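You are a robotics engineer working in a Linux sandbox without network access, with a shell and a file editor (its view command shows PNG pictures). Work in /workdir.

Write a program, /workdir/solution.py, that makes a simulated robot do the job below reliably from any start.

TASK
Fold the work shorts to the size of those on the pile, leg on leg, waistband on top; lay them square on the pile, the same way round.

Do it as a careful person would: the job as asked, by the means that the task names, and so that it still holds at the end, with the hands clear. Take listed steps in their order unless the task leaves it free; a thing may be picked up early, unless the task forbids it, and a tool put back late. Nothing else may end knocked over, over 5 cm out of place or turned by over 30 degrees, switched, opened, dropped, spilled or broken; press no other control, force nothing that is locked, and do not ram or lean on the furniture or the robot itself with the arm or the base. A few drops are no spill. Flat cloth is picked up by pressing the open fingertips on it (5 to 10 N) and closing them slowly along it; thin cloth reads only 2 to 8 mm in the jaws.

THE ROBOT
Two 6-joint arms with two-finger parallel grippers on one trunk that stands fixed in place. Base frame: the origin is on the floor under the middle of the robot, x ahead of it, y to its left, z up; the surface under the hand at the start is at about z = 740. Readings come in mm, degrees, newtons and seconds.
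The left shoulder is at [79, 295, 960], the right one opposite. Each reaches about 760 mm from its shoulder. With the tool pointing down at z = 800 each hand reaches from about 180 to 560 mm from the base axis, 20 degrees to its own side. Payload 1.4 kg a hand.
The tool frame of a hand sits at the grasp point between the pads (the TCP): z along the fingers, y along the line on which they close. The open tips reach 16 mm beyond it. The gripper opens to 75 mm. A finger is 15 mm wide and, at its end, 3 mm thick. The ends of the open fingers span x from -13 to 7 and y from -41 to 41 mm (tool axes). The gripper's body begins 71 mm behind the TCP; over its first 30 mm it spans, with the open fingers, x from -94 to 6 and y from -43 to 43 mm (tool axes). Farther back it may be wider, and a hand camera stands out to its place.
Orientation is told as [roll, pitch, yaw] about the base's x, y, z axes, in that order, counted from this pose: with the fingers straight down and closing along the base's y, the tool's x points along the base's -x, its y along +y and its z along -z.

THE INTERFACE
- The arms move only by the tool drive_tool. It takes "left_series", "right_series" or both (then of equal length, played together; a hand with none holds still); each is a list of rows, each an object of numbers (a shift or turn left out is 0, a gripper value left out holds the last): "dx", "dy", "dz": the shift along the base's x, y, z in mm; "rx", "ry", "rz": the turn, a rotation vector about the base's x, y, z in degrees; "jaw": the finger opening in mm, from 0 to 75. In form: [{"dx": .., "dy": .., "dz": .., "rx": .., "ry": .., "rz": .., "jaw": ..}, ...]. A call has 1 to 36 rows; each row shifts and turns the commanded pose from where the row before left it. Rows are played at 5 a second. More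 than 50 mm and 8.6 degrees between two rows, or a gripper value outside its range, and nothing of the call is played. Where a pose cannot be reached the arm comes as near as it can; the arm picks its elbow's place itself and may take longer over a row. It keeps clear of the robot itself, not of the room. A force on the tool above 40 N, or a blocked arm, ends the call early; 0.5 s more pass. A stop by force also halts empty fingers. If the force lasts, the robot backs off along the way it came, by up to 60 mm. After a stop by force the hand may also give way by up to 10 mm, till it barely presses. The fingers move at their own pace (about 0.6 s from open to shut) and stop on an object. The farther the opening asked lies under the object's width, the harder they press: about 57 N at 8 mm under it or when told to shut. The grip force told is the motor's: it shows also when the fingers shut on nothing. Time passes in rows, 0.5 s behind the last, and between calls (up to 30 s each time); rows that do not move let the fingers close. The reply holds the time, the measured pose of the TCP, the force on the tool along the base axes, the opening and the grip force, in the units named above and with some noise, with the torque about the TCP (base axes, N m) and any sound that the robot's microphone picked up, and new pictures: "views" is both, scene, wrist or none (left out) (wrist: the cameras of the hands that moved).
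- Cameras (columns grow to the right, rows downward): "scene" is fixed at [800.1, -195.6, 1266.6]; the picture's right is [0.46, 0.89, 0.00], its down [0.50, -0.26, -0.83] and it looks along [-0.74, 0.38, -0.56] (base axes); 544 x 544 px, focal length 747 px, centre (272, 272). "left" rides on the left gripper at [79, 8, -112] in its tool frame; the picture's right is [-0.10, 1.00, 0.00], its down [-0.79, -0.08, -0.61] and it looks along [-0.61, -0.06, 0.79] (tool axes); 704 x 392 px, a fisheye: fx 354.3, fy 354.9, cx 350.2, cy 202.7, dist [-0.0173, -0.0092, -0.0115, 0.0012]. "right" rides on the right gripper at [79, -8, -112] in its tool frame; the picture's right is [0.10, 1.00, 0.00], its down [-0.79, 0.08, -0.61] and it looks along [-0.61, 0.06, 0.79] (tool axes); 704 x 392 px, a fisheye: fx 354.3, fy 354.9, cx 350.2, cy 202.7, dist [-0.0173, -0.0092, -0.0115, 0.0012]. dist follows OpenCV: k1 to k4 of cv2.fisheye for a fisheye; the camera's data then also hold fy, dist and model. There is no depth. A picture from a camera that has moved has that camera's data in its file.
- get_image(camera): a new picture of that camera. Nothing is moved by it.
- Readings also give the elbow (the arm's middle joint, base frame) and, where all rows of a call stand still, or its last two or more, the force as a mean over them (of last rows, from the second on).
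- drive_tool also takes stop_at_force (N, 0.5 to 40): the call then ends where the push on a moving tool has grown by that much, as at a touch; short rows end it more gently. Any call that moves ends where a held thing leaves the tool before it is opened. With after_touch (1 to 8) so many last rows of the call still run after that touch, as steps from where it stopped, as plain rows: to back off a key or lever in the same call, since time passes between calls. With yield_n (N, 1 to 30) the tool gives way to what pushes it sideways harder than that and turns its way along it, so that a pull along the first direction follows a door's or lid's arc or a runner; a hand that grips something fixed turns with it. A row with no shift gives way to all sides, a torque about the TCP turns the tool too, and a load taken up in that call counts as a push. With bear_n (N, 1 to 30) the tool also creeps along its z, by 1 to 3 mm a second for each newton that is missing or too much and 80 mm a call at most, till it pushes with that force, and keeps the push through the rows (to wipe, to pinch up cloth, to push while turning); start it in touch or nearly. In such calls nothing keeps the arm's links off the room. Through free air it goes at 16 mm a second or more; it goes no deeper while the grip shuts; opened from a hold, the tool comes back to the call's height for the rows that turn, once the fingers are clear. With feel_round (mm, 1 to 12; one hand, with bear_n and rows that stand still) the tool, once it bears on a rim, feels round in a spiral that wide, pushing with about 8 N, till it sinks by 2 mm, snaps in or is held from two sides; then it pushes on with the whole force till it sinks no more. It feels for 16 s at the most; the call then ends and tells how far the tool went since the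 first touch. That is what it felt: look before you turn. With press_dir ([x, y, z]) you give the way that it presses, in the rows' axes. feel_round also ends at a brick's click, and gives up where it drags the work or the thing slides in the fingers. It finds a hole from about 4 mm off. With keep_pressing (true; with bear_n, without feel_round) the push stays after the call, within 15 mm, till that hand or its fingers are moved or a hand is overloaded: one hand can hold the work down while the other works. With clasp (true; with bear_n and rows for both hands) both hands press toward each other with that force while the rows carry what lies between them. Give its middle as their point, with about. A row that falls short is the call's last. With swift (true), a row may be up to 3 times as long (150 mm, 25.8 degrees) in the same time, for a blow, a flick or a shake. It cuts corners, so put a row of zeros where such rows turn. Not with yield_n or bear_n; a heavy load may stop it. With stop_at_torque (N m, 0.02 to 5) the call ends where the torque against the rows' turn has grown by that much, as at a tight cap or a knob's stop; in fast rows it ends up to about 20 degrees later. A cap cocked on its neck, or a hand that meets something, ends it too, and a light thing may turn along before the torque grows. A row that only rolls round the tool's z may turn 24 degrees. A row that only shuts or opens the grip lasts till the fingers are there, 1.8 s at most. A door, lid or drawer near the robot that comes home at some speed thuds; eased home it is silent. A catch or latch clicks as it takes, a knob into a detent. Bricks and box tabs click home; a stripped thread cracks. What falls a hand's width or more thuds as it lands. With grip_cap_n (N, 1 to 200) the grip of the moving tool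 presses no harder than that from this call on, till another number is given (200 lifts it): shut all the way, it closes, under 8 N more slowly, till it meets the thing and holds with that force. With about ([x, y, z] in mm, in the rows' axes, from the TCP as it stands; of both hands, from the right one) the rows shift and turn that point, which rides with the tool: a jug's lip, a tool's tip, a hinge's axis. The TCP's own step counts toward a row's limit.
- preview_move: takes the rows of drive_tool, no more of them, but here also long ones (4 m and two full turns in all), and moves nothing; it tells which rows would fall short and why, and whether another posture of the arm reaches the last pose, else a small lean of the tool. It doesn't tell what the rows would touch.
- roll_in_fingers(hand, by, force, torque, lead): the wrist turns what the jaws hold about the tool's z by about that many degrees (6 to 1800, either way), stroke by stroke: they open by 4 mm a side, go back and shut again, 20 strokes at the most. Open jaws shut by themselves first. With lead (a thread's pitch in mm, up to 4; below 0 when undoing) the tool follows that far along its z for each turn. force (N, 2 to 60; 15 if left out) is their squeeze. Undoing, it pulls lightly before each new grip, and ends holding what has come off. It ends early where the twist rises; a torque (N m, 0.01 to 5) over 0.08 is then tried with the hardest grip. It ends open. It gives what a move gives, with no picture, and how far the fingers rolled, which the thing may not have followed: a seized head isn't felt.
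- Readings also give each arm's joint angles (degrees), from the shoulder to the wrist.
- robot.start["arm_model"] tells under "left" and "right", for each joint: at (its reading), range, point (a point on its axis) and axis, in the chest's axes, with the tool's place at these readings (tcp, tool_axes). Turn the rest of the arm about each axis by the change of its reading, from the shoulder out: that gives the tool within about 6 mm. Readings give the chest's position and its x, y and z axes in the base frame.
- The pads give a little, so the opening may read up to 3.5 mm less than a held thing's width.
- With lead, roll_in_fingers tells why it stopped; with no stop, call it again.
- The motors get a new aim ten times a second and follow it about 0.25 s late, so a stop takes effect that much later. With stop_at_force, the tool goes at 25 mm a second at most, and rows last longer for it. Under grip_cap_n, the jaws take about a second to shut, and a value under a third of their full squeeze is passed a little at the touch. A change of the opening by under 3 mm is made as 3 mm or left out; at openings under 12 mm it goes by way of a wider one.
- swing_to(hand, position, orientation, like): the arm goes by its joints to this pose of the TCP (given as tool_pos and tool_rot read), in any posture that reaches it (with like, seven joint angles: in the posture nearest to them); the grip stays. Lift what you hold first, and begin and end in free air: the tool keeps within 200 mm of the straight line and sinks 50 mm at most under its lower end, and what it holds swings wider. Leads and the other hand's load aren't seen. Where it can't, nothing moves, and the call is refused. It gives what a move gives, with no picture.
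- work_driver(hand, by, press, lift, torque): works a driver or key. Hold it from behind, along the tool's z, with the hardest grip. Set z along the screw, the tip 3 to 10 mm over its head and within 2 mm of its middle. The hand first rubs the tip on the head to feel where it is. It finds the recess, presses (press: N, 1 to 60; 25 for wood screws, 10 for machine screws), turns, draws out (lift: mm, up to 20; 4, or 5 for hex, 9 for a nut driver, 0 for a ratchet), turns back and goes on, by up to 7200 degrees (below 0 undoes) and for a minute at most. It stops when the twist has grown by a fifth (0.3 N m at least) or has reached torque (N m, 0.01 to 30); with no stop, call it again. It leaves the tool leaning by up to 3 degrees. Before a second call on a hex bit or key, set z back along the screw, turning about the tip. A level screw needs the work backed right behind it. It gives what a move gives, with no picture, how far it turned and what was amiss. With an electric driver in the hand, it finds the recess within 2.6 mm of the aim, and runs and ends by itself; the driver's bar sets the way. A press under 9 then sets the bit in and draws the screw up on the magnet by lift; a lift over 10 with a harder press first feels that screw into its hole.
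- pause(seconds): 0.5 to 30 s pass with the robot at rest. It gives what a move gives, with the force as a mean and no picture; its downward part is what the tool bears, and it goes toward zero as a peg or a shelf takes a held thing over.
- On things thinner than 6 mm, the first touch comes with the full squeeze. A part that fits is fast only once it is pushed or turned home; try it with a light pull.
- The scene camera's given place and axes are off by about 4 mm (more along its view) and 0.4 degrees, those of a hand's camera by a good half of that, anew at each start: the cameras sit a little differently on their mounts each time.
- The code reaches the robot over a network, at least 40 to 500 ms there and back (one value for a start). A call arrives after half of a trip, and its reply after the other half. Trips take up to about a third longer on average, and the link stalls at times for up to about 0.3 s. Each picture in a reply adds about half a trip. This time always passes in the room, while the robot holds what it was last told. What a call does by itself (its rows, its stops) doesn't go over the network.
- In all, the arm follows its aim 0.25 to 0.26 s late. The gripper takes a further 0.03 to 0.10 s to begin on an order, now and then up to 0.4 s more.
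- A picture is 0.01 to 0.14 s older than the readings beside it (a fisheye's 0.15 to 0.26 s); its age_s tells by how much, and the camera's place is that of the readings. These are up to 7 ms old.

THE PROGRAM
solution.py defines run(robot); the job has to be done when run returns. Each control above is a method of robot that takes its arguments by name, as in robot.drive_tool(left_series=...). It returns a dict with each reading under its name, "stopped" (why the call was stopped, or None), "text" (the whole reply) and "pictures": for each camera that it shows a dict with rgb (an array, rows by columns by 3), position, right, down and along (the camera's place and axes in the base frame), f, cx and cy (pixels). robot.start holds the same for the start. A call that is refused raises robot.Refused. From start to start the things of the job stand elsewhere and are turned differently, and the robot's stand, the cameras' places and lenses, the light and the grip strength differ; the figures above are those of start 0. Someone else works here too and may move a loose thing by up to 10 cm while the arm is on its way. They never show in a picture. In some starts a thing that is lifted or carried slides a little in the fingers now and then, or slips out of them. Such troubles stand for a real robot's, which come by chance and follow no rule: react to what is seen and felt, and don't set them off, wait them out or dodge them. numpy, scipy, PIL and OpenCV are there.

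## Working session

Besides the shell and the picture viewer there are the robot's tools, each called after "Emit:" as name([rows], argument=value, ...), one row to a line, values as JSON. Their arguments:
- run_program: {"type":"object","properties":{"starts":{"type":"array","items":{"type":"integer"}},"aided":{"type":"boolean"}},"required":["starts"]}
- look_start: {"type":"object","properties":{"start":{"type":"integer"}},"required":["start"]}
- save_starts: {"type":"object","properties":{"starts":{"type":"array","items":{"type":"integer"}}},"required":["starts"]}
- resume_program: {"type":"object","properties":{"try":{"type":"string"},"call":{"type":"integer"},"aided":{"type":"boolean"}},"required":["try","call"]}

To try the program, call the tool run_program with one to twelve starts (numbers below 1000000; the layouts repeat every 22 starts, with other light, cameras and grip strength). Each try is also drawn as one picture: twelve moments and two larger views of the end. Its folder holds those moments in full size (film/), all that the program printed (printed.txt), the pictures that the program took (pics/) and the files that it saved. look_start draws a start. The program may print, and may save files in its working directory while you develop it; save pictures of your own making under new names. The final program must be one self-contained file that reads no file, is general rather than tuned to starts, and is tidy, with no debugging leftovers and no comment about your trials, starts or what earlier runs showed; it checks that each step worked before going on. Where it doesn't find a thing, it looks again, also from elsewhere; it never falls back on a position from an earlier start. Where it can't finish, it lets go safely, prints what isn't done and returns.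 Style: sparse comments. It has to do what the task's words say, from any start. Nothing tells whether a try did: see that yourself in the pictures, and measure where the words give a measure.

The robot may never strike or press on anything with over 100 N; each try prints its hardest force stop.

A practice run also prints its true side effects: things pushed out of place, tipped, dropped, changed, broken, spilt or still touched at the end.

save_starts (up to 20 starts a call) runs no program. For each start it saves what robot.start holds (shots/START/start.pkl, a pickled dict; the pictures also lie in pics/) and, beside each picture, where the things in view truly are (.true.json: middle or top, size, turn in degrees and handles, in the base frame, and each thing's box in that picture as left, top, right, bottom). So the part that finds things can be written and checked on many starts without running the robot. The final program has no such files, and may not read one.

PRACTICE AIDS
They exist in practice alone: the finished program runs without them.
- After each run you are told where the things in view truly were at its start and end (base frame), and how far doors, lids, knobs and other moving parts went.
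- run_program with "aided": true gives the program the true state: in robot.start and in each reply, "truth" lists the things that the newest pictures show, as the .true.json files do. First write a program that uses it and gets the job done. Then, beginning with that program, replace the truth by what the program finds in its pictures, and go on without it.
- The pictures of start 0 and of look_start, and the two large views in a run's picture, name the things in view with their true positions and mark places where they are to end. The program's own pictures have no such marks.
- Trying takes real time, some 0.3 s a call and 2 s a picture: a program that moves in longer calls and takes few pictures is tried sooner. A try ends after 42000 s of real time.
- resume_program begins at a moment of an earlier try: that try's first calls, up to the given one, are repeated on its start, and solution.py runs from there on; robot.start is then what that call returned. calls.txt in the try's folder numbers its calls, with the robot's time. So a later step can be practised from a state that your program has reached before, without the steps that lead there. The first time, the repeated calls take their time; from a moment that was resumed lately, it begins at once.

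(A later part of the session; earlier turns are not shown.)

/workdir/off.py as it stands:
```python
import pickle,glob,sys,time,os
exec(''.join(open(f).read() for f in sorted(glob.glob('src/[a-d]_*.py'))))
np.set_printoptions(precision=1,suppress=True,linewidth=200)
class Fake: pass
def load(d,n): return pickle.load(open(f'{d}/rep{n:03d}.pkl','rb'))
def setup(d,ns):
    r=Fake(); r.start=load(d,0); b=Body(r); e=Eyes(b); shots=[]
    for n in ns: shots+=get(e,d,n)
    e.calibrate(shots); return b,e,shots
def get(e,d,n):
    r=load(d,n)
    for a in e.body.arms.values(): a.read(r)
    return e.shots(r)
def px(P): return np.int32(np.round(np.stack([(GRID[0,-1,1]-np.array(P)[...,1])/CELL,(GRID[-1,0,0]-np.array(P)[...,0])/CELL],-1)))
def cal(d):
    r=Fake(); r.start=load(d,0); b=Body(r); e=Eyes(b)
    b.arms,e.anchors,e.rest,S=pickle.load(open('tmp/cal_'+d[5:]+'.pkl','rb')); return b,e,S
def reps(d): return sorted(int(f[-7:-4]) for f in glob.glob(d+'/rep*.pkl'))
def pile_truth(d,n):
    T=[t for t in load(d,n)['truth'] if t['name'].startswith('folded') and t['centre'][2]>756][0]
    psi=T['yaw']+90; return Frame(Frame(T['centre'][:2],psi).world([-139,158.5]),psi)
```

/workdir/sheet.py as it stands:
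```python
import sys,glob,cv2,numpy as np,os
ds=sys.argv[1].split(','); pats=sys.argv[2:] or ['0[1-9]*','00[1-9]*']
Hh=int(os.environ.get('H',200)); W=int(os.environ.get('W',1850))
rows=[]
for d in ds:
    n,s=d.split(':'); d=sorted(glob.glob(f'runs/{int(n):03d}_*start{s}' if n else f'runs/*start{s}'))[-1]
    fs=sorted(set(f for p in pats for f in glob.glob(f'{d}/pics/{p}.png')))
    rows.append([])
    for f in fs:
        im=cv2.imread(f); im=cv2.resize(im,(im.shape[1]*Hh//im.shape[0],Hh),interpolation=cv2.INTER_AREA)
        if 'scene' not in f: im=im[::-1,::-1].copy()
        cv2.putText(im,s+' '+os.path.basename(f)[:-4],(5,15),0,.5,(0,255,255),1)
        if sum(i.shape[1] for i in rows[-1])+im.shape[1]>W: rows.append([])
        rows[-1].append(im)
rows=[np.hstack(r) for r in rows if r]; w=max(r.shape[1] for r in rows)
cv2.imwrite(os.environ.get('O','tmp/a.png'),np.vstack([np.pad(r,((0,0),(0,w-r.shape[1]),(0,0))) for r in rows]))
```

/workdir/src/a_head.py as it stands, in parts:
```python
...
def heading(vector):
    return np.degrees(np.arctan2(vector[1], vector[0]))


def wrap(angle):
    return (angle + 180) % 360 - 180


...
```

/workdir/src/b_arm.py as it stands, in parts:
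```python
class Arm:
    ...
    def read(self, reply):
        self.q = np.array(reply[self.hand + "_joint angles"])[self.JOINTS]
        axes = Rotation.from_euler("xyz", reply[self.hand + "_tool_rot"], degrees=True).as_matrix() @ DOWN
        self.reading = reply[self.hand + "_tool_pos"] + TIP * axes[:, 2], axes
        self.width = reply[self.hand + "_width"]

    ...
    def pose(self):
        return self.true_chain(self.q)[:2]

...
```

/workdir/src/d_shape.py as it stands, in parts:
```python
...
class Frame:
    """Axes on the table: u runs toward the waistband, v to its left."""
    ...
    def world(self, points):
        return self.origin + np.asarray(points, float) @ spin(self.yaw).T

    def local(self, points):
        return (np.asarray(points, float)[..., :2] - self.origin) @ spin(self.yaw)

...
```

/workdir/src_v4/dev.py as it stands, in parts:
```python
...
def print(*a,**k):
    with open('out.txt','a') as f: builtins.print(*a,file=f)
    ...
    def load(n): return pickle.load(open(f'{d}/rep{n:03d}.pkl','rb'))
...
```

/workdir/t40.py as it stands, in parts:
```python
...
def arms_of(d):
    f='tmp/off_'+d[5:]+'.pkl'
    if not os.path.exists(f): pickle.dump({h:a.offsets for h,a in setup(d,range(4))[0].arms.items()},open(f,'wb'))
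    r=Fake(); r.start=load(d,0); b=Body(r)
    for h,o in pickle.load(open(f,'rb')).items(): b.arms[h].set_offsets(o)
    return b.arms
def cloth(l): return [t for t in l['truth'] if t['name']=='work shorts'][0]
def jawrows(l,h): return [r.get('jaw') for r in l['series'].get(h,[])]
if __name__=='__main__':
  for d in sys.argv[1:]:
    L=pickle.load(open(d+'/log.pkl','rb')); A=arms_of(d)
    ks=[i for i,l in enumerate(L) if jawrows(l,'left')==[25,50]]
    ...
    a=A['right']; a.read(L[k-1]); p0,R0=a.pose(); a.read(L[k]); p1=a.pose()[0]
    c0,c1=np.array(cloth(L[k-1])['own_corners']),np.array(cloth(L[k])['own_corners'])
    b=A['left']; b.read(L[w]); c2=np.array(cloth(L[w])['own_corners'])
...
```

```bash
cd /workdir && sed -n '/GRIP/,$p' runs/022_start166/out.txt | cut -c1-230 | head -120
```

```text
GRIP {'right': ([382.0, 78.0, 739.0], [1.0, -0.0, 0.0], 5.6)}
#12 t 36.5 real 226 rows 2 gap 158 
    r [381.7  80.  753.7] err[-0.2  1.9  0.4][ 0.1 -0.1  0.4] F[1.7, 1.8, 1.6] w5.6 g38.9
   T [[180, 351, 745], [187, -210, 744], [657, -118, 745], [650, 272, 750]] neck [668  79 742] top 769.0 open 0.95
#13 t 37.8 real 250 rows 2 gap 159 
    r [380.7  78.8 752.5] err[-1.2  0.7 -0.8][-0.1  0.1  0.4] F[0.4, -0.4, 0.6] w39.4 g0.1
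   T [[179, 351, 744], [187, -210, 744], [657, -118, 745], [651, 272, 750]] neck [668  79 742] top 769.0 open 0.95
#14 t 39.3 real 251 rows 3 gap 146 
    r [380.5  75.4 800.3] err[-1.5 -2.7 -9. ][-1.   0.7  0.3] F[-0.2, -1.0, -2.4] w39.4 g0.0
   T [[179, 351, 744], [187, -210, 744], [657, -118, 745], [651, 272, 750]] neck [668  79 742] top 769.0 open 0.95
>> find_open
>> look_over
#15 t 41.9 real 254 rows 8 gap 210 
    l [460.6 278.5 977.4] err[ 0.7 -1.7  2.4][-0.5 -0.7 -0.1] F[-7.1, 1.4, -3.2] w14.6 g0.0
    r [ 473.8 -115.6  970.7] err[14.   4.4 -4.3][ 1.  -2.4 -0.7] F[-0.1, -0.7, -3.0] w13.5 g0.1
   T [[179, 351, 744], [187, -210, 744], [657, -118, 745], [651, 272, 750]] neck [668  79 742] top 769.0 open 0.95
#16 t 47.2 real 262 rows 10 gap 158 
    l [302.8 280.3 973.6] err[-2.1  0.2 -1.4][0.2 1.  0.3] F[3.8, -0.6, 2.0] w14.6 g0.1
    r [ 304.2 -150.2  972.2] err[-0.6 -0.3 -2.8][-0.5  0.5 -0.3] F[2.9, 3.2, 2.7] w13.5 g0.1
   T [[179, 351, 744], [187, -210, 744], [657, -118, 745], [651, 272, 750]] neck [668  79 742] top 769.0 open 0.95
OPEN [185.9  69.1] 1.2 len 479 crotch 2.0 gap [0. 0.] wall -682.0 ([[-1, 282], [-5, -279], [467, -197], [469, 193], [482, 0]], 769.0)
>> approach
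#17 t 53.8 real 269 rows 13 gap 211 
    r [249.2   9.8 873.2] err[ 1.2 -5.5  1.2][-0.1 -0.4  2.4] F[-2.9, -4.9, -1.3] w74.9 g0.0
    l [515.4 357.5 919.6] err[-4.6  3.1 -0.5][ 1.1  0.7 -0.5] F[-6.2, -1.6, -1.0] w75.1 g0.1
   T [[179, 351, 744], [187, -210, 744], [657, -118, 745], [651, 272, 750]] neck [668  79 742] top 769.0 open 0.95
#18 t 55.3 real 271 rows 4 gap 177 
    r [249.1  63.6 788.4] err[ 1.1 -1.7  1.4][-0.2 -0.5  0.3] F[-2.5, -4.1, -0.9] w74.9 g0.1
   T [[179, 351, 744], [187, -210, 744], [657, -118, 745], [651, 272, 750]] neck [668  79 742] top 769.0 open 0.95
AWAY 1219 [0. 0. 2.]
>> pinch
#19 t 57.5 real 274 rows 2 gap 181 
    r [246.   61.8 762.5] err[-2.  -3.4  2.5][-0.6  0.1  0. ] F[-0.1, -1.2, 1.6] w71.8 g0.1
   T [[179, 351, 744], [187, -210, 744], [657, -118, 745], [651, 272, 750]] neck [668  79 742] top 769.0 open 0.95
#20 t 58.4 real 274 rows 1 gap 182 
    r [247.7  64.2 758.7] err[-0.4 -1.1 -1.3][ 0.1 -0.   0. ] F[-3.4, -5.7, 1.5] w71.8 g0.0
   T [[179, 351, 744], [187, -210, 744], [657, -118, 745], [651, 272, 750]] neck [668  79 742] top 769.0 open 0.95
#21 t 60.0 real 284 rows 4 gap 185 
    r [246.   63.5 742.3] err[-2.  -1.8  0.3][-0.3  0.3 -0. ] F[0.2, -0.1, 4.3] w71.8 g0.1
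   T [[179, 351, 744], [187, -210, 744], [657, -118, 745], [651, 272, 750]] neck [668  79 742] top 769.0 open 0.95
#22 t 60.9 real 305 rows 3 gap 185 
    r [245.6  64.1 742.1] err[-2.5 -1.2  0.1][-0.3  0.3  0.1] F[2.0, 0.7, 5.1] w71.8 g0.1
    !! right hand out of reach, approached as far as the arm can: row 1 (row 1: the arm would meet the robot's body; short by 3.0 mm and 1.0 degrees)
   T [[179, 351, 744], [187, -210, 744], [657, -118, 745], [651, 272, 750]] neck [668  79 742] top 769.0 open 0.95
#23 t 64.5 real 392 rows 5 gap 186 
    r [244.8  62.7 741.7] err[-0.8 -1.4 -0.5][-0.2  0.4 -0.1] F[-0.6, -0.3, 3.8] w3.1 g46.0
   T [[155, 321, 744], [164, -182, 744], [655, -119, 745], [648, 274, 750]] neck [668  80 742] top 771.0 open 0.94
#24 t 65.8 real 421 rows 3 gap 184 
    r [243.8  60.  754.7] err[ -1.   -2.6 -17. ][-0.9  0.7 -0. ] F[1.5, 1.1, -2.1] w3.1 g45.2
   T [[155, 321, 744], [164, -183, 742], [655, -119, 745], [648, 274, 750]] neck [668  80 742] top 779.0 open 0.94
GRIP {'right': ([245.0, 63.0, 742.0], [1.0, -15.0, 0.0], 3.1)}
#25 t 67.7 real 452 rows 4 gap 235 
    r [240.3  49.4 744.1] err[ -4.4 -13.2 -19.6][-4.4  0.9 -0.8] F[1.9, 2.9, -2.5] w3.1 g45.5
   T [[155, 321, 744], [162, -189, 742], [650, -117, 745], [647, 274, 750]] neck [660  80 742] top 777.0 open 0.94
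#26 t 70.2 real 509 rows 9 gap 108 
    l [630.9  67.4 791.6] err[-3.6 -6.   4.6][-0.3  0.2 -2.4] F[-8.8, 4.3, -1.1] w75.1 g0.0
   T [[155, 321, 744], [161, -190, 742], [650, -117, 745], [647, 274, 750]] neck [661  80 742] top 778.0 open 0.94
>> pinch
#27 t 71.3 real 535 rows 2 gap 96 
    l [631.   66.7 766. ] err[-3.5 -6.6  6. ][-0.1  0.  -0.7] F[-1.3, 0.3, 1.3] w75.1 g0.0
   T [[155, 321, 744], [161, -190, 742], [650, -117, 745], [647, 274, 750]] neck [661  80 742] top 778.0 open 0.94
#28 t 72.2 real 556 rows 1 gap 97 
    l [633.6  73.7 758.4] err[-0.9  0.3 -1.7][-0.   0.2  0. ] F[-9.7, 4.7, 0.9] w75.1 g0.1
   T [[155, 321, 744], [161, -190, 742], [650, -117, 745], [647, 274, 750]] neck [661  80 742] top 778.0 open 0.94
#29 t 73.7 real 588 rows 4 gap 93 
    l [632.9  74.3 747.5] err[-1.6  0.9  5.4][0.  0.3 0.2] F[0.9, -0.8, 4.6] w75.1 g0.1
   T [[155, 321, 744], [161, -190, 742], [650, -117, 745], [647, 274, 750]] neck [661  79 742] top 778.0 open 0.94
#30 t 75.1 real 614 rows 3 gap 92 
    l [632.5  74.  744.2] err[-2.1  0.6  2.2][-0.1  0.4  0.3] F[0.2, 0.1, 11.7] w74.9 g0.0
   T [[155, 321, 744], [161, -190, 742], [650, -117, 745], [647, 274, 750]] neck [662  79 742] top 778.0 open 0.94
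#31 t 82.9 real 780 rows 5 gap 91 
    l [632.6  72.4 743.6] err[-1.9 -1.   1.5][-0.6  0.4  0.3] F[-5.1, 1.3, 11.2] w8.8 g12.4
   T [[170, 329, 743], [179, -197, 743], [661, -85, 746], [657, 241, 751]] neck [659  74 764] top 782.0 open 0.89
#32 t 84.4 real 811 rows 4 gap 97 
    l [633.4  69.9 764.9] err[ 0.7 -2.4 -8.7][-0.4 -0.   0.2] F[-0.5, 1.0, -2.5] w8.6 g11.1
   T [[170, 329, 743], [179, -197, 743], [661, -84, 745], [657, 241, 752]] neck [659  75 778] top 787.0 open 0.89
GRIP {'left': ([633.0, 72.0, 744.0], [1.0, 33.0, 0.0], 8.6)}
#33 t 90.5 real 922 rows 25 gap 120 
    l [653.4 -69.  974.2] err[-3.8 -4.9 12. ][-0.7 -0.5 -1. ] F[-9.2, 5.1, -2.5] w8.5 g10.2
    r [ 340.6 -272.9 1014.9] err[  0.7  -2.8 -19.2][-0.9 -1.  -0.6] F[3.7, 3.2, 1.2] w3.1 g45.6
   T [[266, 27, 743], [282, -267, 779], [672, -90, 812], [696, -33, 805]] neck [666 -48 979] top 1040.0 open 0.3
#34 t 92.8 real 960 rows 6 gap 122 
    l [646.1  -1.8 929.1] err[ 2.4 -6.2  5. ][-1.5 -1.  -0.4] F[4.6, -4.1, -0.2] w8.6 g10.9
    r [ 325.7 -204.1  977.2] err[  4.7 -10.  -15.9][-2.3 -2.6  0.2] F[-3.3, -3.3, -3.6] w3.1 g45.2
   T [[265, 24, 743], [257, -188, 744], [662, -33, 768], [695, -3, 758]] neck [660  17 936] top 1004.0 open 0.27
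#35 t 95.8 real 1007 rows 10 gap 70 
    l [613.7 147.1 857.2] err[ -3.5  -2.1 -12.9][-0.8  1.6  0.1] F[8.9, -3.9, -0.2] w8.6 g10.9
    r [280.3 -43.6 896.1] err[ -0.8  -9.1 -13. ][-1.7 -1.5  0.6] F[-3.6, -4.4, -2.3] w3.1 g45.0
   T [[268, 25, 742], [270, -209, 742], [664, 53, 756], [702, 76, 743]] neck [635 157 868] top 919.0 open 0.34
#36 t 99.3 real 1070 rows 12 gap 110 
    l [582.6 275.4 758.2] err[-8.4 -3.3 -1.9][-0.4  2.   0.1] F[-0.1, -0.9, 1.5] w8.6 g10.7
    r [244.9  95.5 747.8] err[ -0.1 -14.4 -12.3][-3.5 -1.1 -0.2] F[-1.8, -6.1, 1.6] w3.1 g45.3
   T [[280, 58, 742], [289, -151, 742], [670, 137, 758], [708, 158, 743]] neck [607 290 766] top 782.0 open 0.46
#37 t 100.8 real 1097 rows 2 gap 109 
    l [590.4 276.4 762.9] err[-0.7 -2.4  2.8][-0.4 -0.2 -0.5] F[0.1, -0.7, 1.4] w49.7 g0.2
    r [243.1 100.8 746.8] err[ -1.9  -9.1 -13.2][-2.2 -0.8  0. ] F[-1.3, -4.7, 1.8] w50.0 g0.0
   T [[280, 58, 742], [289, -151, 742], [670, 136, 757], [708, 158, 743]] neck [598 301 754] top 776.0 open 0.48
#38 t 103.3 real 1128 rows 6 gap 95 
    l [582.7 310.9 832.8] err[-0.9 -1.7 -7.2][-0.3  0.3 -0.3] F[-1.8, 0.0, -3.2] w49.7 g0.1
    r [232.5 140.8 817.9] err[ -3.1  -7.1 -22. ][-2.7 -0.  -0.2] F[1.4, 2.8, -1.1] w50.0 g0.1
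   T [[280, 58, 742], [289, -151, 742], [670, 137, 757], [708, 158, 743]] neck [597 303 744] top 776.0 open 0.48
>> find_halved
>> look_over
#39 t 106.6 real 1131 rows 12 gap 219 
    l [473.4 283.9 969.7] err[ 1.9 -2.  -5.3][-0.1  0.1  0.1] F[3.7, -0.6, 0.0] w13.7 g0.0
    r [ 470.8 -121.5  954.4] err[ -0.5  -7.3 -20.6][-1.8  0.3 -1.6] F[4.8, 3.5, 1.6] w14.0 g0.1
   T [[280, 58, 742], [289, -151, 742], [670, 137, 757], [708, 158, 743]] neck [597 303 744] top 776.0 open 0.48
#40 t 111.7 real 1138 rows 10 gap 168 
    l [315.1 285.7 972.5] err[-1.4 -0.2 -2.5][-0.3  0.4  0.3] F[2.6, -1.3, 1.9] w13.7 g0.0
    r [ 313.7 -151.1  955.3] err[ -2.6  -6.9 -19.7][-0.8 -1.4 -0.8] F[2.9, 3.3, 1.8] w14.0 g0.2
   T [[280, 58, 742], [289, -151, 742], [670, 137, 757], [708, 158, 743]] neck [597 303 744] top 776.0 open 0.48
>> look_over
#41 t 116.9 real 1144 rows 11 gap 299 
    l [464.9 321.3 996.1] err[1.1 2.8 1.1][ 0.3 -0.6 -0.1] F[-5.9, 0.6, -3.7] w13.7 g0.0
    r [ 462.  -160.8  981.8] err[ -1.8  -9.2 -13.2][-1.8 -0.8 -0.5] F[-6.3, -2.7, -5.1] w14.0 g0.1
   T [[280, 58, 742], [289, -151, 742], [670, 137, 757], [708, 158, 743]] neck [597 303 744] top 776.0 open 0.48
#42 t 122.2 real 1150 rows 11 gap 241 
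    l [308.9 316.9 993.3] err[-0.  -1.6 -1.7][-0.3  0.4  0.3] F[3.6, -0.5, 1.9] w13.7 g0.0
    r [ 302.4 -192.4  977.8] err[ -6.4 -10.8 -17.2][-1.4 -0.5 -1. ] F[3.2, 2.2, 2.3] w14.0 g0.0
   T [[280, 58, 742], [289, -151, 742], [670, 137, 757], [708, 158, 743]] neck [597 303 744] top 776.0 open 0.48
```

```bash
cd /workdir && python3 t40.py runs/019_* runs/020_* runs/021_* runs/022_* 2>&1 | cut -c1-200; for d in runs/021_* runs/022_*; do echo $d $(grep OPEN $d/out.txt | tail -1 | cut -c1-90); done
```

```text
019_start0 before [  3.9 558. ] roll -0.0 after [  6.1 485. ] 4.9 -> hem [-9.6  5.8] | waist -7.0 [-8.  21.2]
019_start102 before [ -0.3 571. ] roll 0.2 after [ -2. 500.] 4.8 -> hem [-2.8  9.6] | waist -6.0 [-16.3  19. ]
Traceback (most recent call last):
  File "/workdir/t40.py", line 15, in <module>
    k=[i for i,l in enumerate(L[:ks[0]]) if jawrows(l,'right')[-2:]==[0,0]][-1]
      ~~~~~~~~~~~~~~~~~~~~~~~~~~~~~~~~~~~~~~~~~~~~~~~~~~~~~~~~~~~~~~~~~~~~~^^^^
IndexError: list index out of range
runs/021_start132 OPEN [200.8 78. ] -0.2 len 463 crotch 1.2 gap [0. 0.] wall -670.0 ([[-11, 287], [-9, -285
runs/021_start133 OPEN [199.2 52.8] -0.2 len 465 crotch -1.2 gap [0. 0.] wall -832.0 ([[2, 296], [-5, -286]
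runs/021_start135 OPEN [188. -21.] -0.0 len 468 crotch 2.0 gap [0. 0.] wall -776.0 ([[2, 287], [3, -285], [4
runs/021_start137 OPEN [182.2 -19.9] -0.8 len 472 crotch 5.8 gap [0. 0.] wall -786.0 ([[3, 284], [7, -279],
runs/021_start141 OPEN [197. 45.1] 0.8 len 470 crotch 7.0 gap [0. 0.] wall -834.0 ([[13, 292], [7, -290],
runs/021_start142 OPEN [190. -21.] -0.0 len 470 crotch 2.0 gap [0. 0.] wall -776.0 ([[-1, 285], [-2, -278],
runs/021_start144 OPEN [159. 90.1] -4.1 len 488 crotch 12.7 gap [0. 0.] wall -704.0 ([[0, 266], [20, -264]
runs/021_start146 OPEN [193.1 -14.9] -0.6 len 471 crotch 4.9 gap [0. 0.] wall -784.0 ([[-4, 283], [-1, -289]
runs/021_start147 OPEN [188.9 -16.2] -0.2 len 475 crotch -0.9 gap [0. 0.] wall -778.0 ([[-1, 282], [0, -282]
runs/021_start148 OPEN [192. -19.] -0.0 len 474 crotch 2.0 gap [0. 0.] wall -780.0 ([[-1, 284], [-2, -284],
runs/021_start149 OPEN [218.3 97.9] -0.5 len 464 crotch -0.3 gap [0. 0.] wall -730.0 ([[-2, 296], [-3, -288
runs/021_start150 OPEN [184.3 20.9] -0.2 len 476 crotch -2.3 gap [0. 0.] wall -836.0 ([[6, 274], [3, -282],
runs/022_start155 OPEN [196.7 55.2] -0.9 len 474 crotch 3.3 gap [0. 0.] wall -828.0 ([[-3, 277], [2, -280],
runs/022_start156 OPEN [187.7 -22.1] 0.4 len 473 crotch -1.8 gap [0. 0.] wall -780.0 ([[5, 285], [1, -282],
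runs/022_start157 OPEN [188. -24.] -0.0 len 476 crotch 0.0 gap [0. 0.] wall -788.0 ([[0, 283], [1, -281], [4
runs/022_start158 OPEN [191.1 -22. ] 0.2 len 473 crotch 0.9 gap [0. 0.] wall -784.0 ([[-1, 283], [-2, -283],
runs/022_start161 OPEN [189.5 -21. ] 0.2 len 474 crotch 0.5 gap [0. 0.] wall -782.0 ([[2, 286], [-1, -283],
runs/022_start163 OPEN [199. 51.1] -0.2 len 469 crotch 3.0 gap [0. 0.] wall -838.0 ([[2, 292], [-2, -285],
runs/022_start164 OPEN [190.7 -19. ] 0.2 len 476 crotch 3.3 gap [0. 0.] wall -772.0 ([[0, 283], [-2, -285],
runs/022_start165 OPEN [188.6 18.1] -0.6 len 475 crotch 47.3 gap [-2.3 6.1] wall -830.0 ([[-3, 255], [2, -
runs/022_start166 OPEN [185.9 69.1] 1.2 len 479 crotch 2.0 gap [0. 0.] wall -682.0 ([[-1, 282], [-5, -279],
runs/022_start173 OPEN [186.6 -16. ] -0.5 len 474 crotch -2.7 gap [0. 0.] wall -780.0 ([[-3, 274], [0, -276]
runs/022_start174 OPEN [190. -20.1] 0.0 len 476 crotch -0.0 gap [0. 0.] wall -782.0 ([[-1, 283], [-1, -283]
runs/022_start175 OPEN [192.8 -21.9] 0.5 len 471 crotch 5.2 gap [0. 0.] wall -778.0 ([[-3, 284], [-6, -281],
```

```bash
cd /workdir && grep -nE "^(GRIP|OPEN|>>)" runs/022_start155/out.txt | cut -c1-200 | head -40; sed -n '/^#31 /,/^#41 /p' runs/022_start155/out.txt | cut -c1-200
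```

```text
14:>> find_open
15:OPEN [238.9 -68.8] -0.2 len 477 crotch 183.1 gap [ 0.7 54.6] wall -828.0 ([[0, 316], [2, -318], [482, -198], [480, 195], [481, 0]], 758.0)
16:>> approach
24:>> pinch
43:GRIP {'left': ([363.0, 194.0, 742.0], [-0.0, -0.0, 0.0], 2.7)}
56:>> find_open
57:>> look_over
66:OPEN [194.5  44.2] -0.8 len 479 crotch 177.5 gap [ 0.4 58.8] wall -828.0 ([[3, 294], [22, -324], [478, -193], [475, 197], [482, -1]], 766.0)
67:>> approach
76:>> pinch
95:GRIP {'right': ([391.0, 43.0, 743.0], [-1.0, -0.0, 0.0], 4.1)}
105:>> find_open
106:>> look_over
115:OPEN [196.7  55.2] -0.9 len 474 crotch 3.3 gap [0. 0.] wall -828.0 ([[-3, 277], [2, -280], [460, -200], [467, 182], [479, -11]], 777.0)
116:>> approach
125:>> pinch
144:GRIP {'right': ([260.0, 53.0, 742.0], [-1.0, -6.0, 0.0], 8.2)}
151:>> pinch
170:GRIP {'left': ([640.0, 41.0, 748.0], [-1.0, 42.0, 0.0], 4.8)}
195:>> find_halved
196:>> look_over
206:>> find_pile
214:>> approach
224:>> pinch
253:GRIP {'left': ([393.0, 198.0, 744.0], [-68.0, 46.0, 0.0], 0.0), 'right': ([465.0, -12.0, 749.0], [-68.0, -0.0, 0.0], 8.2)}
282:>> find_halved
283:>> look_over
293:>> find_pile
301:>> approach
311:>> pinch
336:GRIP {'left': ([407.0, 168.0, 745.0], [-67.0, 46.0, 0.0], 3.7), 'right': ([452.0, -38.0, 741.0], [-67.0, -0.0, 0.0], 3.7)}
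368:>> find_halved
369:>> look_over
378:>> look_over
387:>> look_over
#31 t 89.9 real 639 rows 13 gap 244 
    r [258.7  -5.3 872.9] err[ 0.2 -4.6  0.9][-0.2 -0.3  2.2] F[-3.6, -4.3, -0.9] w75.1 g0.0
    l [514.4 332.9 919.5] err[-5.6  0.8 -0.5][ 1.   0.8 -0.5] F[-4.9, -0.6, -0.4] w74.8 g0.0
   T [[198, 332, 744], [194, -225, 752], [654, -152, 747], [666, 230, 751]] neck [675  37 742] top 777.0 open 0.93
#32 t 91.2 real 641 rows 4 gap 202 
    r [258.8  47.1 788.5] err[ 0.3 -2.2  1.5][ 0.2 -0.2 -0.1] F[-2.9, -4.4, 1.3] w75.1 g0.0
   T [[198, 332, 744], [194, -225, 752], [654, -152, 747], [666, 230, 751]] neck [675  37 742] top 777.0 open 0.93
AWAY 1416 [0. 0. 2.]
>> pinch
#33 t 93.5 real 643 rows 2 gap 207 
    r [257.3  46.3 762. ] err[-1.2 -2.9  2. ][-0.5  0.3 -0.1] F[0.6, 0.0, 1.6] w72.1 g0.1
   T [[198, 332, 744], [194, -225, 752], [654, -152, 747], [666, 230, 751]] neck [675  37 742] top 777.0 open 0.93
#34 t 94.2 real 644 rows 1 gap 205 
    r [261.4  51.7 761.3] err[2.9 2.5 1.3][ 0.7 -0.7 -0.2] F[-1.6, -2.9, 1.4] w72.1 g0.0
   T [[198, 332, 744], [194, -225, 752], [654, -152, 747], [666, 230, 751]] neck [675  37 742] top 777.0 open 0.93
#35 t 95.6 real 652 rows 4 gap 211 
    r [258.9  48.5 743.7] err[ 0.4 -0.7  1.7][ 0.1 -0.2 -0.2] F[0.6, -0.5, 3.7] w72.1 g0.0
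   T [[198, 332, 744], [194, -225, 752], [654, -152, 747], [666, 230, 751]] neck [675  37 742] top 777.0 open 0.93
#36 t 96.8 real 672 rows 3 gap 212 
    r [259.6  47.8 742.3] err[ 1.  -1.4  0.3][-0.1 -0.4 -0.2] F[1.4, 0.0, 9.9] w71.7 g0.1
   T [[198, 332, 744], [194, -225, 752], [654, -152, 747], [666, 230, 751]] neck [675  37 742] top 777.0 open 0.93
#37 t 104.3 real 820 rows 5 gap 210 
    r [260.2  53.3 742.3] err[1.7 4.  0.3][ 0.9 -0.7 -0.4] F[0.8, -2.4, 11.2] w8.8 g13.6
   T [[182, 312, 744], [168, -182, 754], [654, -152, 747], [666, 231, 751]] neck [675  37 742] top 778.0 open 0.91
#38 t 105.7 real 843 rows 4 gap 199 
    r [260.   54.6 768.1] err[-0.1  1.4 -4.3][ 0.2  0.2 -0.5] F[0.4, -0.2, -2.0] w8.2 g10.0
   T [[181, 313, 743], [167, -183, 753], [654, -152, 747], [666, 231, 751]] neck [675  37 742] top 793.0 open 0.91
GRIP {'right': ([260.0, 53.0, 742.0], [-1.0, -6.0, 0.0], 8.2)}
#39 t 107.3 real 868 rows 4 gap 261 
    r [256.8  45.5 759. ] err[-3.4 -7.7 -5.3][-2.5  1.1 -0.7] F[2.9, 2.4, -2.1] w8.2 g10.6
   T [[169, 300, 741], [166, -187, 752], [653, -153, 748], [656, 234, 751]] neck [675  39 742] top 783.0 open 0.91
#40 t 109.7 real 907 rows 9 gap 91 
    l [634.2  40.2 789. ] err[-6.8 -3.3  2. ][ 0.4  1.2 -2.4] F[-9.0, 4.8, 0.4] w74.8 g0.1
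   T [[169, 299, 741], [166, -187, 752], [653, -153, 748], [656, 234, 751]] neck [675  39 742] top 783.0 open 0.91
>> pinch
#41 t 110.7 real 922 rows 2 gap 78 
```

```bash
cd /workdir && python3 t40.py runs/020_* runs/021_* runs/022_* 2>&1 | cut -c1-200; sed -n '/^#46 /,/^#50 /p' runs/022_start155/out.txt | cut -c1-200; H=280 python3 sheet.py 22:155,22:166,22:164,22:156 '025_right' '01[0-9]_right' ; ls runs/022_start166/pics | head -50 | tr '\n' ' '
```

```text
020_start110 before [ -2.4 565. ] roll 0.9 after [ -2.9 488. ] 4.3 -> hem [-11.4  15. ] | waist 5.0 [-13.7  -2.3]
020_start111 before [ -7.7 571. ] roll 1.2 after [ -6.7 492. ] 3.6 -> hem [-11.4  15. ] | waist 10.0 [-4.1  0.5]
020_start113 before [ -3.7 571. ] roll 1.0 after [ -2.8 490. ] 3.6 -> hem [-2.2  8.3] | waist 4.0 [-11.5   6.5]
020_start115 before [ -2.4 569. ] roll 0.5 after [ -2.8 488. ] 3.6 -> hem [12.4  1.7] | waist 6.0 [-16.6  -4.4]
020_start116 before [ -1.6 570. ] roll 0.3 after [ -2.2 488. ] 4.5 -> hem [-10.5  14.7] | waist 1.0 [-7.1  3.8]
020_start117 before [ -0.9 569. ] roll 0.4 after [  0.2 489. ] 4.9 -> hem [-2.7 12.8] | waist 3.0 [-6.5 11. ]
020_start119 before [ -7.1 583. ] roll 0.8 after [ -2. 493.] 3.2 -> hem [-5.6 10.7] | waist 10.0 [-0.5 -4.1]
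020_start124 before [ -0.1 572. ] roll 1.1 after [ -0.3 490. ] 4.8 -> hem [-7.4  6. ] | waist 6.0 [-14.2  -6.4]
020_start127 before [-11.9 569. ] roll 1.2 after [-11.9 489. ] 3.4 -> hem [-4.2  5.9] | waist -0.0 [-8.5  0. ]
020_start129 before [ -2.2 566. ] roll 0.9 after [ -2. 487.] 4.0 -> hem [-6.9 10.1] | waist 7.0 [-19.3  -0.2]
020_start130 before [-11.1 573. ] roll 1.0 after [ -8.2 488. ] 4.4 -> hem [-6.2 12. ] | waist 5.0 [-6.5  2.5]
021_start132 before [ -6.6 572. ] roll 0.8 after [ -5.7 489. ] 3.7 -> hem [-18.8  21. ] | waist 3.0 [-11.9   2.4]
021_start133 before [ -3.4 582. ] roll 0.7 after [ -1.8 494. ] 4.3 -> hem [10.9  3.4] | waist 5.0 [-38.   63.5]
021_start135 before [ -3.4 572. ] roll 0.5 after [ -2.5 491. ] 3.7 -> hem [-4.9 12.5] | waist 6.0 [-12.1  -0.8]
021_start137 before [ -3.6 563. ] roll 0.7 after [ -5.4 492. ] 3.6 -> hem [4.2 2.7] | waist 2.0 [-1.3  8. ]
021_start141 before [ -9.8 582. ] roll 1.5 after [ -6.3 495. ] 3.6 -> hem [-12.   16.3] | waist 14.0 [-12.8 -11.2]
021_start142 before [-10.4 563. ] roll 1.3 after [-10.7 469. ] 7.0 -> hem [-19.4  30.8] | waist 6.0 [-12.9   2.7]
021_start144 before [ -1.7 530. ] roll -0.7 after [ -2. 497.] 3.6 -> hem [-11.7   8.7] | waist 3.0 [-7.8  1.9]
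021_start146 before [ -6.9 572. ] roll 1.0 after [ -4.5 491. ] 6.0 -> hem [-9.5  8.9] | waist 5.0 [-2.  -2.5]
021_start147 before [ -6.6 565. ] roll 1.1 after [ -4.4 486. ] 3.6 -> hem [-7.7 13.6] | waist 9.0 [-12.9  -5.8]
021_start148 before [ -5.3 568. ] roll 0.6 after [ -4.4 487. ] 3.7 -> hem [1.9 7.8] | waist 1.0 [-16.   11.4]
021_start149 before [ -5.4 584. ] roll 1.1 after [ -6.4 494. ] 3.5 -> hem [-3.8  6.8] | waist 2.0 [-10.6   3. ]
021_start150 before [ -5.9 554. ] roll 0.9 after [ -8. 477.] 3.8 -> hem [-20.3  31.2] | waist 17.0 [-20.2 -13.8]
022_start155 before [  5.7 557. ] roll -0.1 after [ 11.7 494. ] 8.8 -> hem [ 45.9 175.1] | waist -1.0 [30.9 27.9]
022_start156 before [  6.8 562. ] roll 0.3 after [  4. 485.] 6.2 -> hem [-4.8  7.2] | waist 4.0 [-21.2  -8. ]
022_start157 before [  5.1 565. ] roll 0.1 after [  5.3 471. ] 3.5 -> hem [14.5 -9.8] | waist 10.0 [-14.3  -1. ]
022_start158 before [  5.9 566. ] roll -0.1 after [  3.9 471. ] 3.5 -> hem [ 2.2 -8.3] | waist 2.0 [-13.9  -0.1]
022_start161 before [  7.5 569. ] roll -0.1 after [  5.8 482. ] 5.2 -> hem [-10.9  13.7] | waist 4.0 [-19.5   2. ]
022_start163 before [  8. 577.] roll 0.2 after [ 14. 488.] 3.2 -> hem [ -3.9 -10.3] | waist 8.0 [-5.5 -3.3]
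022_start164 before [  3.9 568. ] roll -0.1 after [  6.9 491. ] 3.2 -> hem [ 46.3 -21.8] | waist 3.0 [-10.2  -1.5]
022_start165 before [-10.4 551. ] roll 0.3 after [ -8.2 481. ] 6.2 -> hem [-4.7 24.2] | waist 9.0 [  5.2 -11.6]
022_start166 before [  6.4 561. ] roll -0.2 after [  6.8 503. ] 3.1 -> hem [ 65.5 198.7] | waist 6.0 [43.   6.2]
022_start173 before [  4.6 550. ] roll 0.2 after [  3.4 470. ] 3.8 -> hem [ 6.3 -8.8] | waist -3.0 [-5.6 19.2]
022_start174 before [  6.4 566. ] roll -0.1 after [  5.8 473. ] 3.6 -> hem [ 2.9 -6.4] | waist 4.0 [-10.5  -2.4]
022_start175 before [  6.7 565. ] roll 0.2 after [  5.2 475. ] 6.9 -> hem [-8.2  1. ] | waist 4.0 [-21.1   3.7]
#46 t 118.0 real 1053 rows 4 gap 81 
    l [640.3  38.6 769.8] err[ 0.8 -2.5 -7.9][-0.7 -0.2 -0.1] F[-2.4, 1.1, -2.7] w4.8 g55.9
   T [[186, 307, 745], [178, -191, 755], [665, -124, 751], [668, 206, 749]] neck [671  46 786] top 791.0 open 0.87
GRIP {'left': ([640.0, 41.0, 748.0], [-1.0, 42.0, 0.0], 4.8)}
#47 t 123.8 real 1136 rows 24 gap 148 
    l [644.7 -74.4 970.3] err[-5.5 -5.9 11.1][-0.5 -0.5 -1.4] F[-10.7, 6.8, -2.0] w4.8 g56.2
    r [ 342.3 -268.2 1028.8] err[ 2.4  1.9 -1.2][ 0.5 -0.   0.2] F[4.2, 2.3, 1.5] w8.2 g9.3
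   T [[254, -12, 742], [260, -253, 785], [670, -96, 802], [685, -39, 803]] neck [667 -51 982] top 1051.0 open 0.29
#48 t 125.8 real 1162 rows 6 gap 146 
    l [639.8 -10.9 931. ] err[  3.3 -11.    9.8][-2.9 -1.7 -0.7] F[-7.1, 3.8, -1.8] w4.8 g55.9
    r [ 323.4 -198.4  989.7] err[ 2.4 -4.4  0.7][-1.  -0.9 -0.1] F[-3.2, -2.2, -3.0] w8.2 g10.0
   T [[255, -11, 743], [246, -173, 746], [665, -42, 764], [685, 3, 762]] neck [663  10 945] top 1011.0 open 0.25
#49 t 128.7 real 1207 rows 10 gap 76 
    l [607.3 141.6 855.5] err[ -2.6  -3.6 -11.7][-0.7  1.3  0.2] F[7.7, -5.0, -1.8] w4.8 g56.3
    r [279.7 -37.4 908.5] err[-1.3 -3.   3.5][ 0.3 -0.4  0.5] F[-3.4, -3.4, -1.8] w8.2 g9.7
   T [[264, -3, 745], [266, -194, 741], [670, 44, 749], [694, 81, 745]] neck [635 155 870] top 926.0 open 0.33
#50 t 132.1 real 1270 rows 12 gap 89 
000_left.json 000_left.png 000_right.json 000_right.png 000_scene.json 000_scene.png 001_left.json 001_left.png 001_right.json 001_right.png 002_left.json 002_left.png 002_right.json 002_right.png 002_scene.json 002_scene.png 003_left.json 003_left.png 003_right.json 003_right.png 007_right.json 007_right.png 007_scene.json 007_scene.png 019_left.json 019_left.png 019_right.json 019_right.png 019_scene.json 019_scene.png 020_left.json 020_left.png 020_right.json 020_right.png 020_scene.json 020_scene.png 023_right.json 023_right.png 023_scene.json 023_scene.png 051_left.json 051_left.png 051_right.json 051_right.png 051_scene.json 051_scene.png 052_left.json 052_left.png 052_right.json 052_right.png 
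```

View /workdir/tmp/a.png

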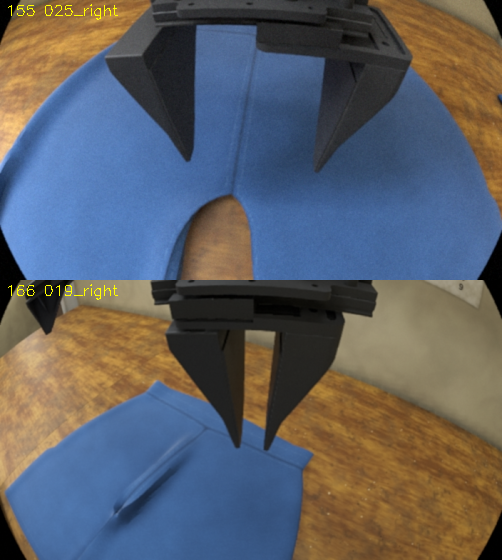

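```bash
cd /workdir && cat > t42.py <<'E'
src=open('t40.py').read().split("if __name__")[0]; exec(src)
def I(x): return str(np.int32(np.round(x)).tolist()).replace(' ','')
def pileQ(L):
    T=[t for l in L for t in (l.get('truth') or []) if t['name'].startswith('folded') and t['centre'][2]>756][-1]
    psi=T['yaw']+90; return Frame(Frame(T['centre'][:2],psi).world([-139,158]),psi)
if __name__=='__main__':
 for d in sys.argv[1:]:
    L=pickle.load(open(d+'/log.pkl','rb')); A=arms_of(d)
    ks=[i for i,l in enumerate(L) if jawrows(l,'left')==[20,35]]
    if not ks: continue
    k=ks[0]; e=[i for i,l in enumerate(L) if jawrows(l,'right')==[20,35]][0]
    g=[i for i,l in enumerate(L[:k]) if jawrows(l,'left')[-2:]==[0,0]][-1]
    Q=pileQ(L)
    def hands(l):
        for a in A.values(): a.read(l)
        return A['left'].pose()[0],A['right'].pose()[0]
    def show(l,F=None):
        p,q=hands(l); F=F or Frame(p[:2],heading(p-q)-90); t=cloth(l); c=np.array(t['own_corners'])
        return f"n{I(F.local(t['neck']))}w{I(F.local(c[2:].mean(0)))}h{I(F.local(c[:2].mean(0)))}"
    p,q=hands(L[g]); out=[f"grip s{np.linalg.norm(p-q):.0f} "+show(L[g-1])]
    for i in (k-2,k-1):
        p,q=hands(L[i]); out.append(f"L{I(np.r_[Q.local(p),p[2]])}R{I(np.r_[Q.local(q),q[2]])} {wrap(heading(p-q)-90-Q.yaw):.0f}d "+show(L[i]))
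    p,q=hands(L[e-1]); out.append(f"R{I(Q.local(q))} "+show(L[e+1],Q))
    print(d[5:8],d[14:],int(d[14:])%22,' | '.join(out))
E
python3 t42.py runs/020_* runs/021_* runs/022_* | sort -k3,3n -k1,1n
```

```text
020 110 0 grip s214 n[252,44]w[269,-139]h[-195,-293] | L[47,-31,805]R[36,-246,804] -3d n[204,63]w[231,-118]h[152,-279] | L[41,-32,803]R[40,-248,798] -0d n[212,54]w[230,-129]h[143,-285] | R[43,-249] n[255,20]w[270,-162]h[183,-319]
021 132 0 grip s214 n[248,51]w[266,-134]h[-200,-288] | L[46,-31,808]R[94,-248,803] 12d n[232,25]w[236,-151]h[157,-271] | L[43,-32,799]R[40,-254,803] -1d n[231,36]w[233,-149]h[155,-273] | R[40,-255] n[275,1]w[274,-184]h[195,-307]
020 111 1 grip s204 n[221,49]w[236,-140]h[-191,-291] | L[164,100,806]R[272,-71,810] 33d n[202,41]w[208,-145]h[140,-278] | L[159,100,787]R[147,-100,796] -3d n[188,65]w[209,-120]h[159,-251] | R[28,-238] n[242,18]w[248,-170]h[191,-299]
021 133 1 grip s214 n[247,43]w[243,-113]h[-200,-289] | L[166,97,808]R[276,-85,811] 31d n[220,33]w[222,-155]h[150,-282] | L[163,98,794]R[148,-109,797] -4d n[213,53]w[224,-136]h[160,-259] | R[29,-240] n[273,1]w[268,-186]h[193,-307]
022 156 2 grip s218 n[254,26]w[267,-150]h[-191,-295] | L[106,35,810]R[129,-176,803] 6d n[240,19]w[235,-159]h[152,-279] | L[101,40,786]R[93,-171,797] -2d n[231,33]w[233,-144]h[165,-269] | R[25,-248] n[256,8]w[266,-171]h[196,-300]
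020 113 3 grip s217 n[253,38]w[268,-146]h[-197,-293] | L[84,21,806]R[231,-145,800] 41d n[228,38]w[242,-144]h[162,-276] | L[82,18,798]R[71,-196,800] -3d n[222,50]w[233,-129]h[176,-260] | R[35,-253] n[272,10]w[281,-173]h[209,-301]
021 135 3 grip s213 n[248,43]w[264,-141]h[-200,-292] | L[85,18,808]R[228,-145,807] 41d n[227,35]w[238,-144]h[161,-273] | L[79,15,793]R[70,-191,796] -3d n[224,52]w[236,-125]h[179,-251] | R[33,-251] n[267,10]w[275,-171]h[210,-296]
022 157 3 grip s220 n[250,37]w[266,-144]h[-185,-299] | L[84,19,806]R[218,-147,800] 39d n[221,43]w[240,-136]h[154,-271] | L[80,14,803]R[53,-192,799] -7d n[215,55]w[238,-117]h[168,-252] | R[21,-249] n[263,6]w[269,-173]h[187,-304]
022 158 4 grip s218 n[248,36]w[265,-141]h[-194,-298] | L[58,-28,811]R[119,-228,803] 17d n[215,43]w[236,-127]h[143,-263] | L[46,-31,811]R[44,-237,798] -1d n[215,58]w[237,-119]h[151,-268] | R[42,-237] n[264,22]w[282,-153]h[194,-301]
020 115 5 grip s206 n[210,36]w[226,-145]h[-195,-290] | L[86,18,810]R[109,-196,809] 6d n[182,26]w[207,-140]h[151,-278] | L[82,17,809]R[87,-195,801] 1d n[179,34]w[208,-132]h[163,-275] | R[37,-238] n[237,8]w[246,-172]h[197,-313]
021 137 5 grip s220 n[255,32]w[266,-150]h[-202,-284] | L[103,39,808]R[113,-190,807] 3d n[231,28]w[238,-149]h[157,-283] | L[100,40,803]R[97,-187,800] -1d n[226,37]w[239,-142]h[167,-278] | R[26,-249] n[280,4]w[280,-180]h[191,-313]
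020 116 6 grip s221 n[252,49]w[271,-140]h[-195,-294] | L[103,30,808]R[104,-186,801] 0d n[229,40]w[235,-141]h[165,-263] | L[103,30,807]R[105,-187,802] 1d n[230,38]w[234,-142]h[164,-264] | R[28,-257] n[269,-1]w[274,-181]h[198,-302]
020 117 7 grip s219 n[248,46]w[264,-142]h[-202,-294] | L[56,-25,808]R[21,-234,797] -10d n[223,55]w[241,-119]h[180,-256] | L[49,-31,820]R[46,-244,803] -1d n[235,27]w[228,-148]h[151,-276] | R[46,-243] n[283,-6]w[277,-181]h[198,-310]
022 161 7 grip s222 n[249,38]w[265,-142]h[-196,-293] | L[58,-21,810]R[182,-192,801] 36d n[221,34]w[227,-142]h[153,-263] | L[46,-31,806]R[42,-242,801] -1d n[224,27]w[219,-152]h[134,-277] | R[41,-242] n[269,-8]w[263,-187]h[176,-310]
020 119 9 grip s211 n[241,48]w[263,-129]h[-195,-292] | L[109,70,816]R[254,-86,793] 43d n[234,32]w[245,-142]h[157,-293] | L[103,65,812]R[93,-136,798] -3d n[214,62]w[232,-111]h[174,-258] | R[39,-255] n[260,14]w[283,-161]h[214,-311]
021 141 9 grip s217 n[251,31]w[263,-151]h[-206,-287] | L[116,82,802]R[250,-86,808] 39d n[217,41]w[234,-139]h[159,-271] | L[106,71,804]R[84,-135,795] -6d n[202,68]w[223,-111]h[180,-242] | R[31,-252] n[249,21]w[271,-161]h[212,-293]
022 163 9 grip s218 n[249,44]w[265,-136]h[-200,-288] | L[82,63,804]R[215,-105,809] 39d n[226,40]w[238,-138]h[156,-276] | L[77,55,815]R[57,-147,799] -5d n[213,68]w[235,-104]h[179,-240] | R[40,-261] n[223,35]w[265,-139]h[222,-283]
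021 142 10 grip s214 n[245,51]w[265,-138]h[-202,-288] | L[49,-13,812]R[195,-170,809] 43d n[226,41]w[237,-144]h[167,-263] | L[36,-24,813]R[35,-247,801] -0d n[233,36]w[225,-150]h[156,-271] | R[35,-246] n[270,11]w[262,-175]h[192,-296]
022 164 10 grip s216 n[250,30]w[259,-151]h[-180,-293] | L[56,-16,815]R[208,-163,797] 46d n[213,57]w[250,-120]h[160,-276] | L[46,-24,813]R[43,-235,805] -1d n[210,69]w[234,-107]h[148,-262] | R[42,-235] n[257,39]w[279,-134]h[190,-288]
022 165 11 grip s212 n[242,38]w[248,-127]h[-158,-290] | L[154,80,807]R[239,-113,807] 24d n[214,46]w[227,-117]h[109,-274] | L[144,78,799]R[130,-126,793] -4d n[214,61]w[227,-104]h[135,-250] | R[31,-235] n[279,12]w[272,-154]h[163,-290]
021 144 12 grip s215 n[238,30]w[255,-155]h[-218,-277] | L[83,11,797]R[130,-201,786] 12d n[223,28]w[231,-148]h[141,-285] | L[86,13,788]R[88,-201,785] 0d n[210,36]w[227,-141]h[148,-285] | R[35,-257] n[263,-9]w[272,-190]h[181,-329]
021 146 14 grip s218 n[255,24]w[266,-154]h[-198,-289] | L[51,-20,803]R[158,-210,809] 29d n[229,13]w[229,-161]h[151,-276] | L[42,-26,802]R[46,-247,804] 1d n[233,9]w[222,-169]h[141,-287] | R[45,-247] n[274,-12]w[267,-191]h[189,-309]
021 147 15 grip s219 n[256,34]w[270,-145]h[-194,-291] | L[94,14,824]R[163,-195,802] 18d n[223,36]w[230,-142]h[152,-266] | L[84,18,796]R[57,-203,795] -7d n[223,40]w[238,-138]h[167,-266] | R[17,-267] n[260,-16]w[260,-195]h[183,-319]
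021 148 16 grip s214 n[247,41]w[264,-137]h[-194,-294] | L[118,30,817]R[127,-189,806] 3d n[225,43]w[233,-134]h[154,-266] | L[111,34,795]R[91,-184,800] -5d n[219,51]w[231,-125]h[167,-261] | R[19,-260] n[270,-10]w[271,-184]h[185,-316]
020 127 17 grip s212 n[244,51]w[261,-135]h[-199,-297] | L[51,-27,811]R[18,-231,799] -9d n[192,89]w[234,-92]h[174,-257] | L[43,-28,821]R[42,-238,802] -0d n[210,61]w[226,-124]h[143,-281] | R[42,-238] n[253,32]w[269,-151]h[186,-310]
021 149 17 grip s215 n[244,41]w[265,-141]h[-197,-299] | L[51,-20,812]R[152,-212,803] 28d n[229,36]w[241,-143]h[136,-293] | L[40,-25,810]R[35,-244,800] -1d n[238,32]w[234,-151]h[126,-295] | R[38,-246] n[277,3]w[272,-180]h[160,-323]
021 150 18 grip s212 n[253,33]w[261,-147]h[-206,-279] | L[95,13,816]R[176,-176,802] 23d n[216,57]w[233,-122]h[163,-256] | L[83,8,808]R[51,-195,794] -9d n[213,60]w[237,-112]h[176,-250] | R[16,-256] n[257,0]w[261,-181]h[187,-315]
020 129 19 grip s215 n[258,31]w[268,-148]h[-194,-293] | L[48,-27,813]R[11,-243,808] -10d n[219,48]w[238,-128]h[161,-270] | L[40,-30,818]R[39,-250,810] -0d n[232,14]w[221,-163]h[123,-291] | R[40,-251] n[271,-17]w[261,-195]h[163,-322]
022 173 19 grip s221 n[251,42]w[267,-143]h[-194,-299] | L[55,-20,812]R[190,-189,803] 39d n[218,49]w[238,-133]h[126,-264] | L[41,-28,806]R[38,-242,801] -1d n[230,44]w[228,-137]h[119,-280] | R[38,-242] n[272,12]w[267,-169]h[157,-309]
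020 130 20 grip s216 n[255,34]w[264,-153]h[-208,-286] | L[88,22,810]R[210,-166,807] 33d n[218,43]w[238,-141]h[164,-278] | L[75,14,805]R[74,-204,797] -0d n[226,45]w[235,-137]h[173,-271] | R[34,-264] n[266,4]w[279,-181]h[209,-316]
022 174 20 grip s219 n[249,33]w[264,-148]h[-197,-294] | L[86,22,804]R[201,-160,799] 32d n[203,51]w[235,-124]h[152,-271] | L[77,16,797]R[59,-189,799] -5d n[204,66]w[236,-105]h[162,-253] | R[28,-244] n[243,31]w[269,-146]h[192,-296]
022 175 21 grip s213 n[244,42]w[261,-138]h[-197,-293] | L[89,18,805]R[165,-180,803] 21d n[225,35]w[236,-137]h[146,-277] | L[84,16,805]R[74,-186,795] -3d n[218,60]w[235,-113]h[161,-258] | R[34,-228] n[279,25]w[281,-149]h[194,-287]
```

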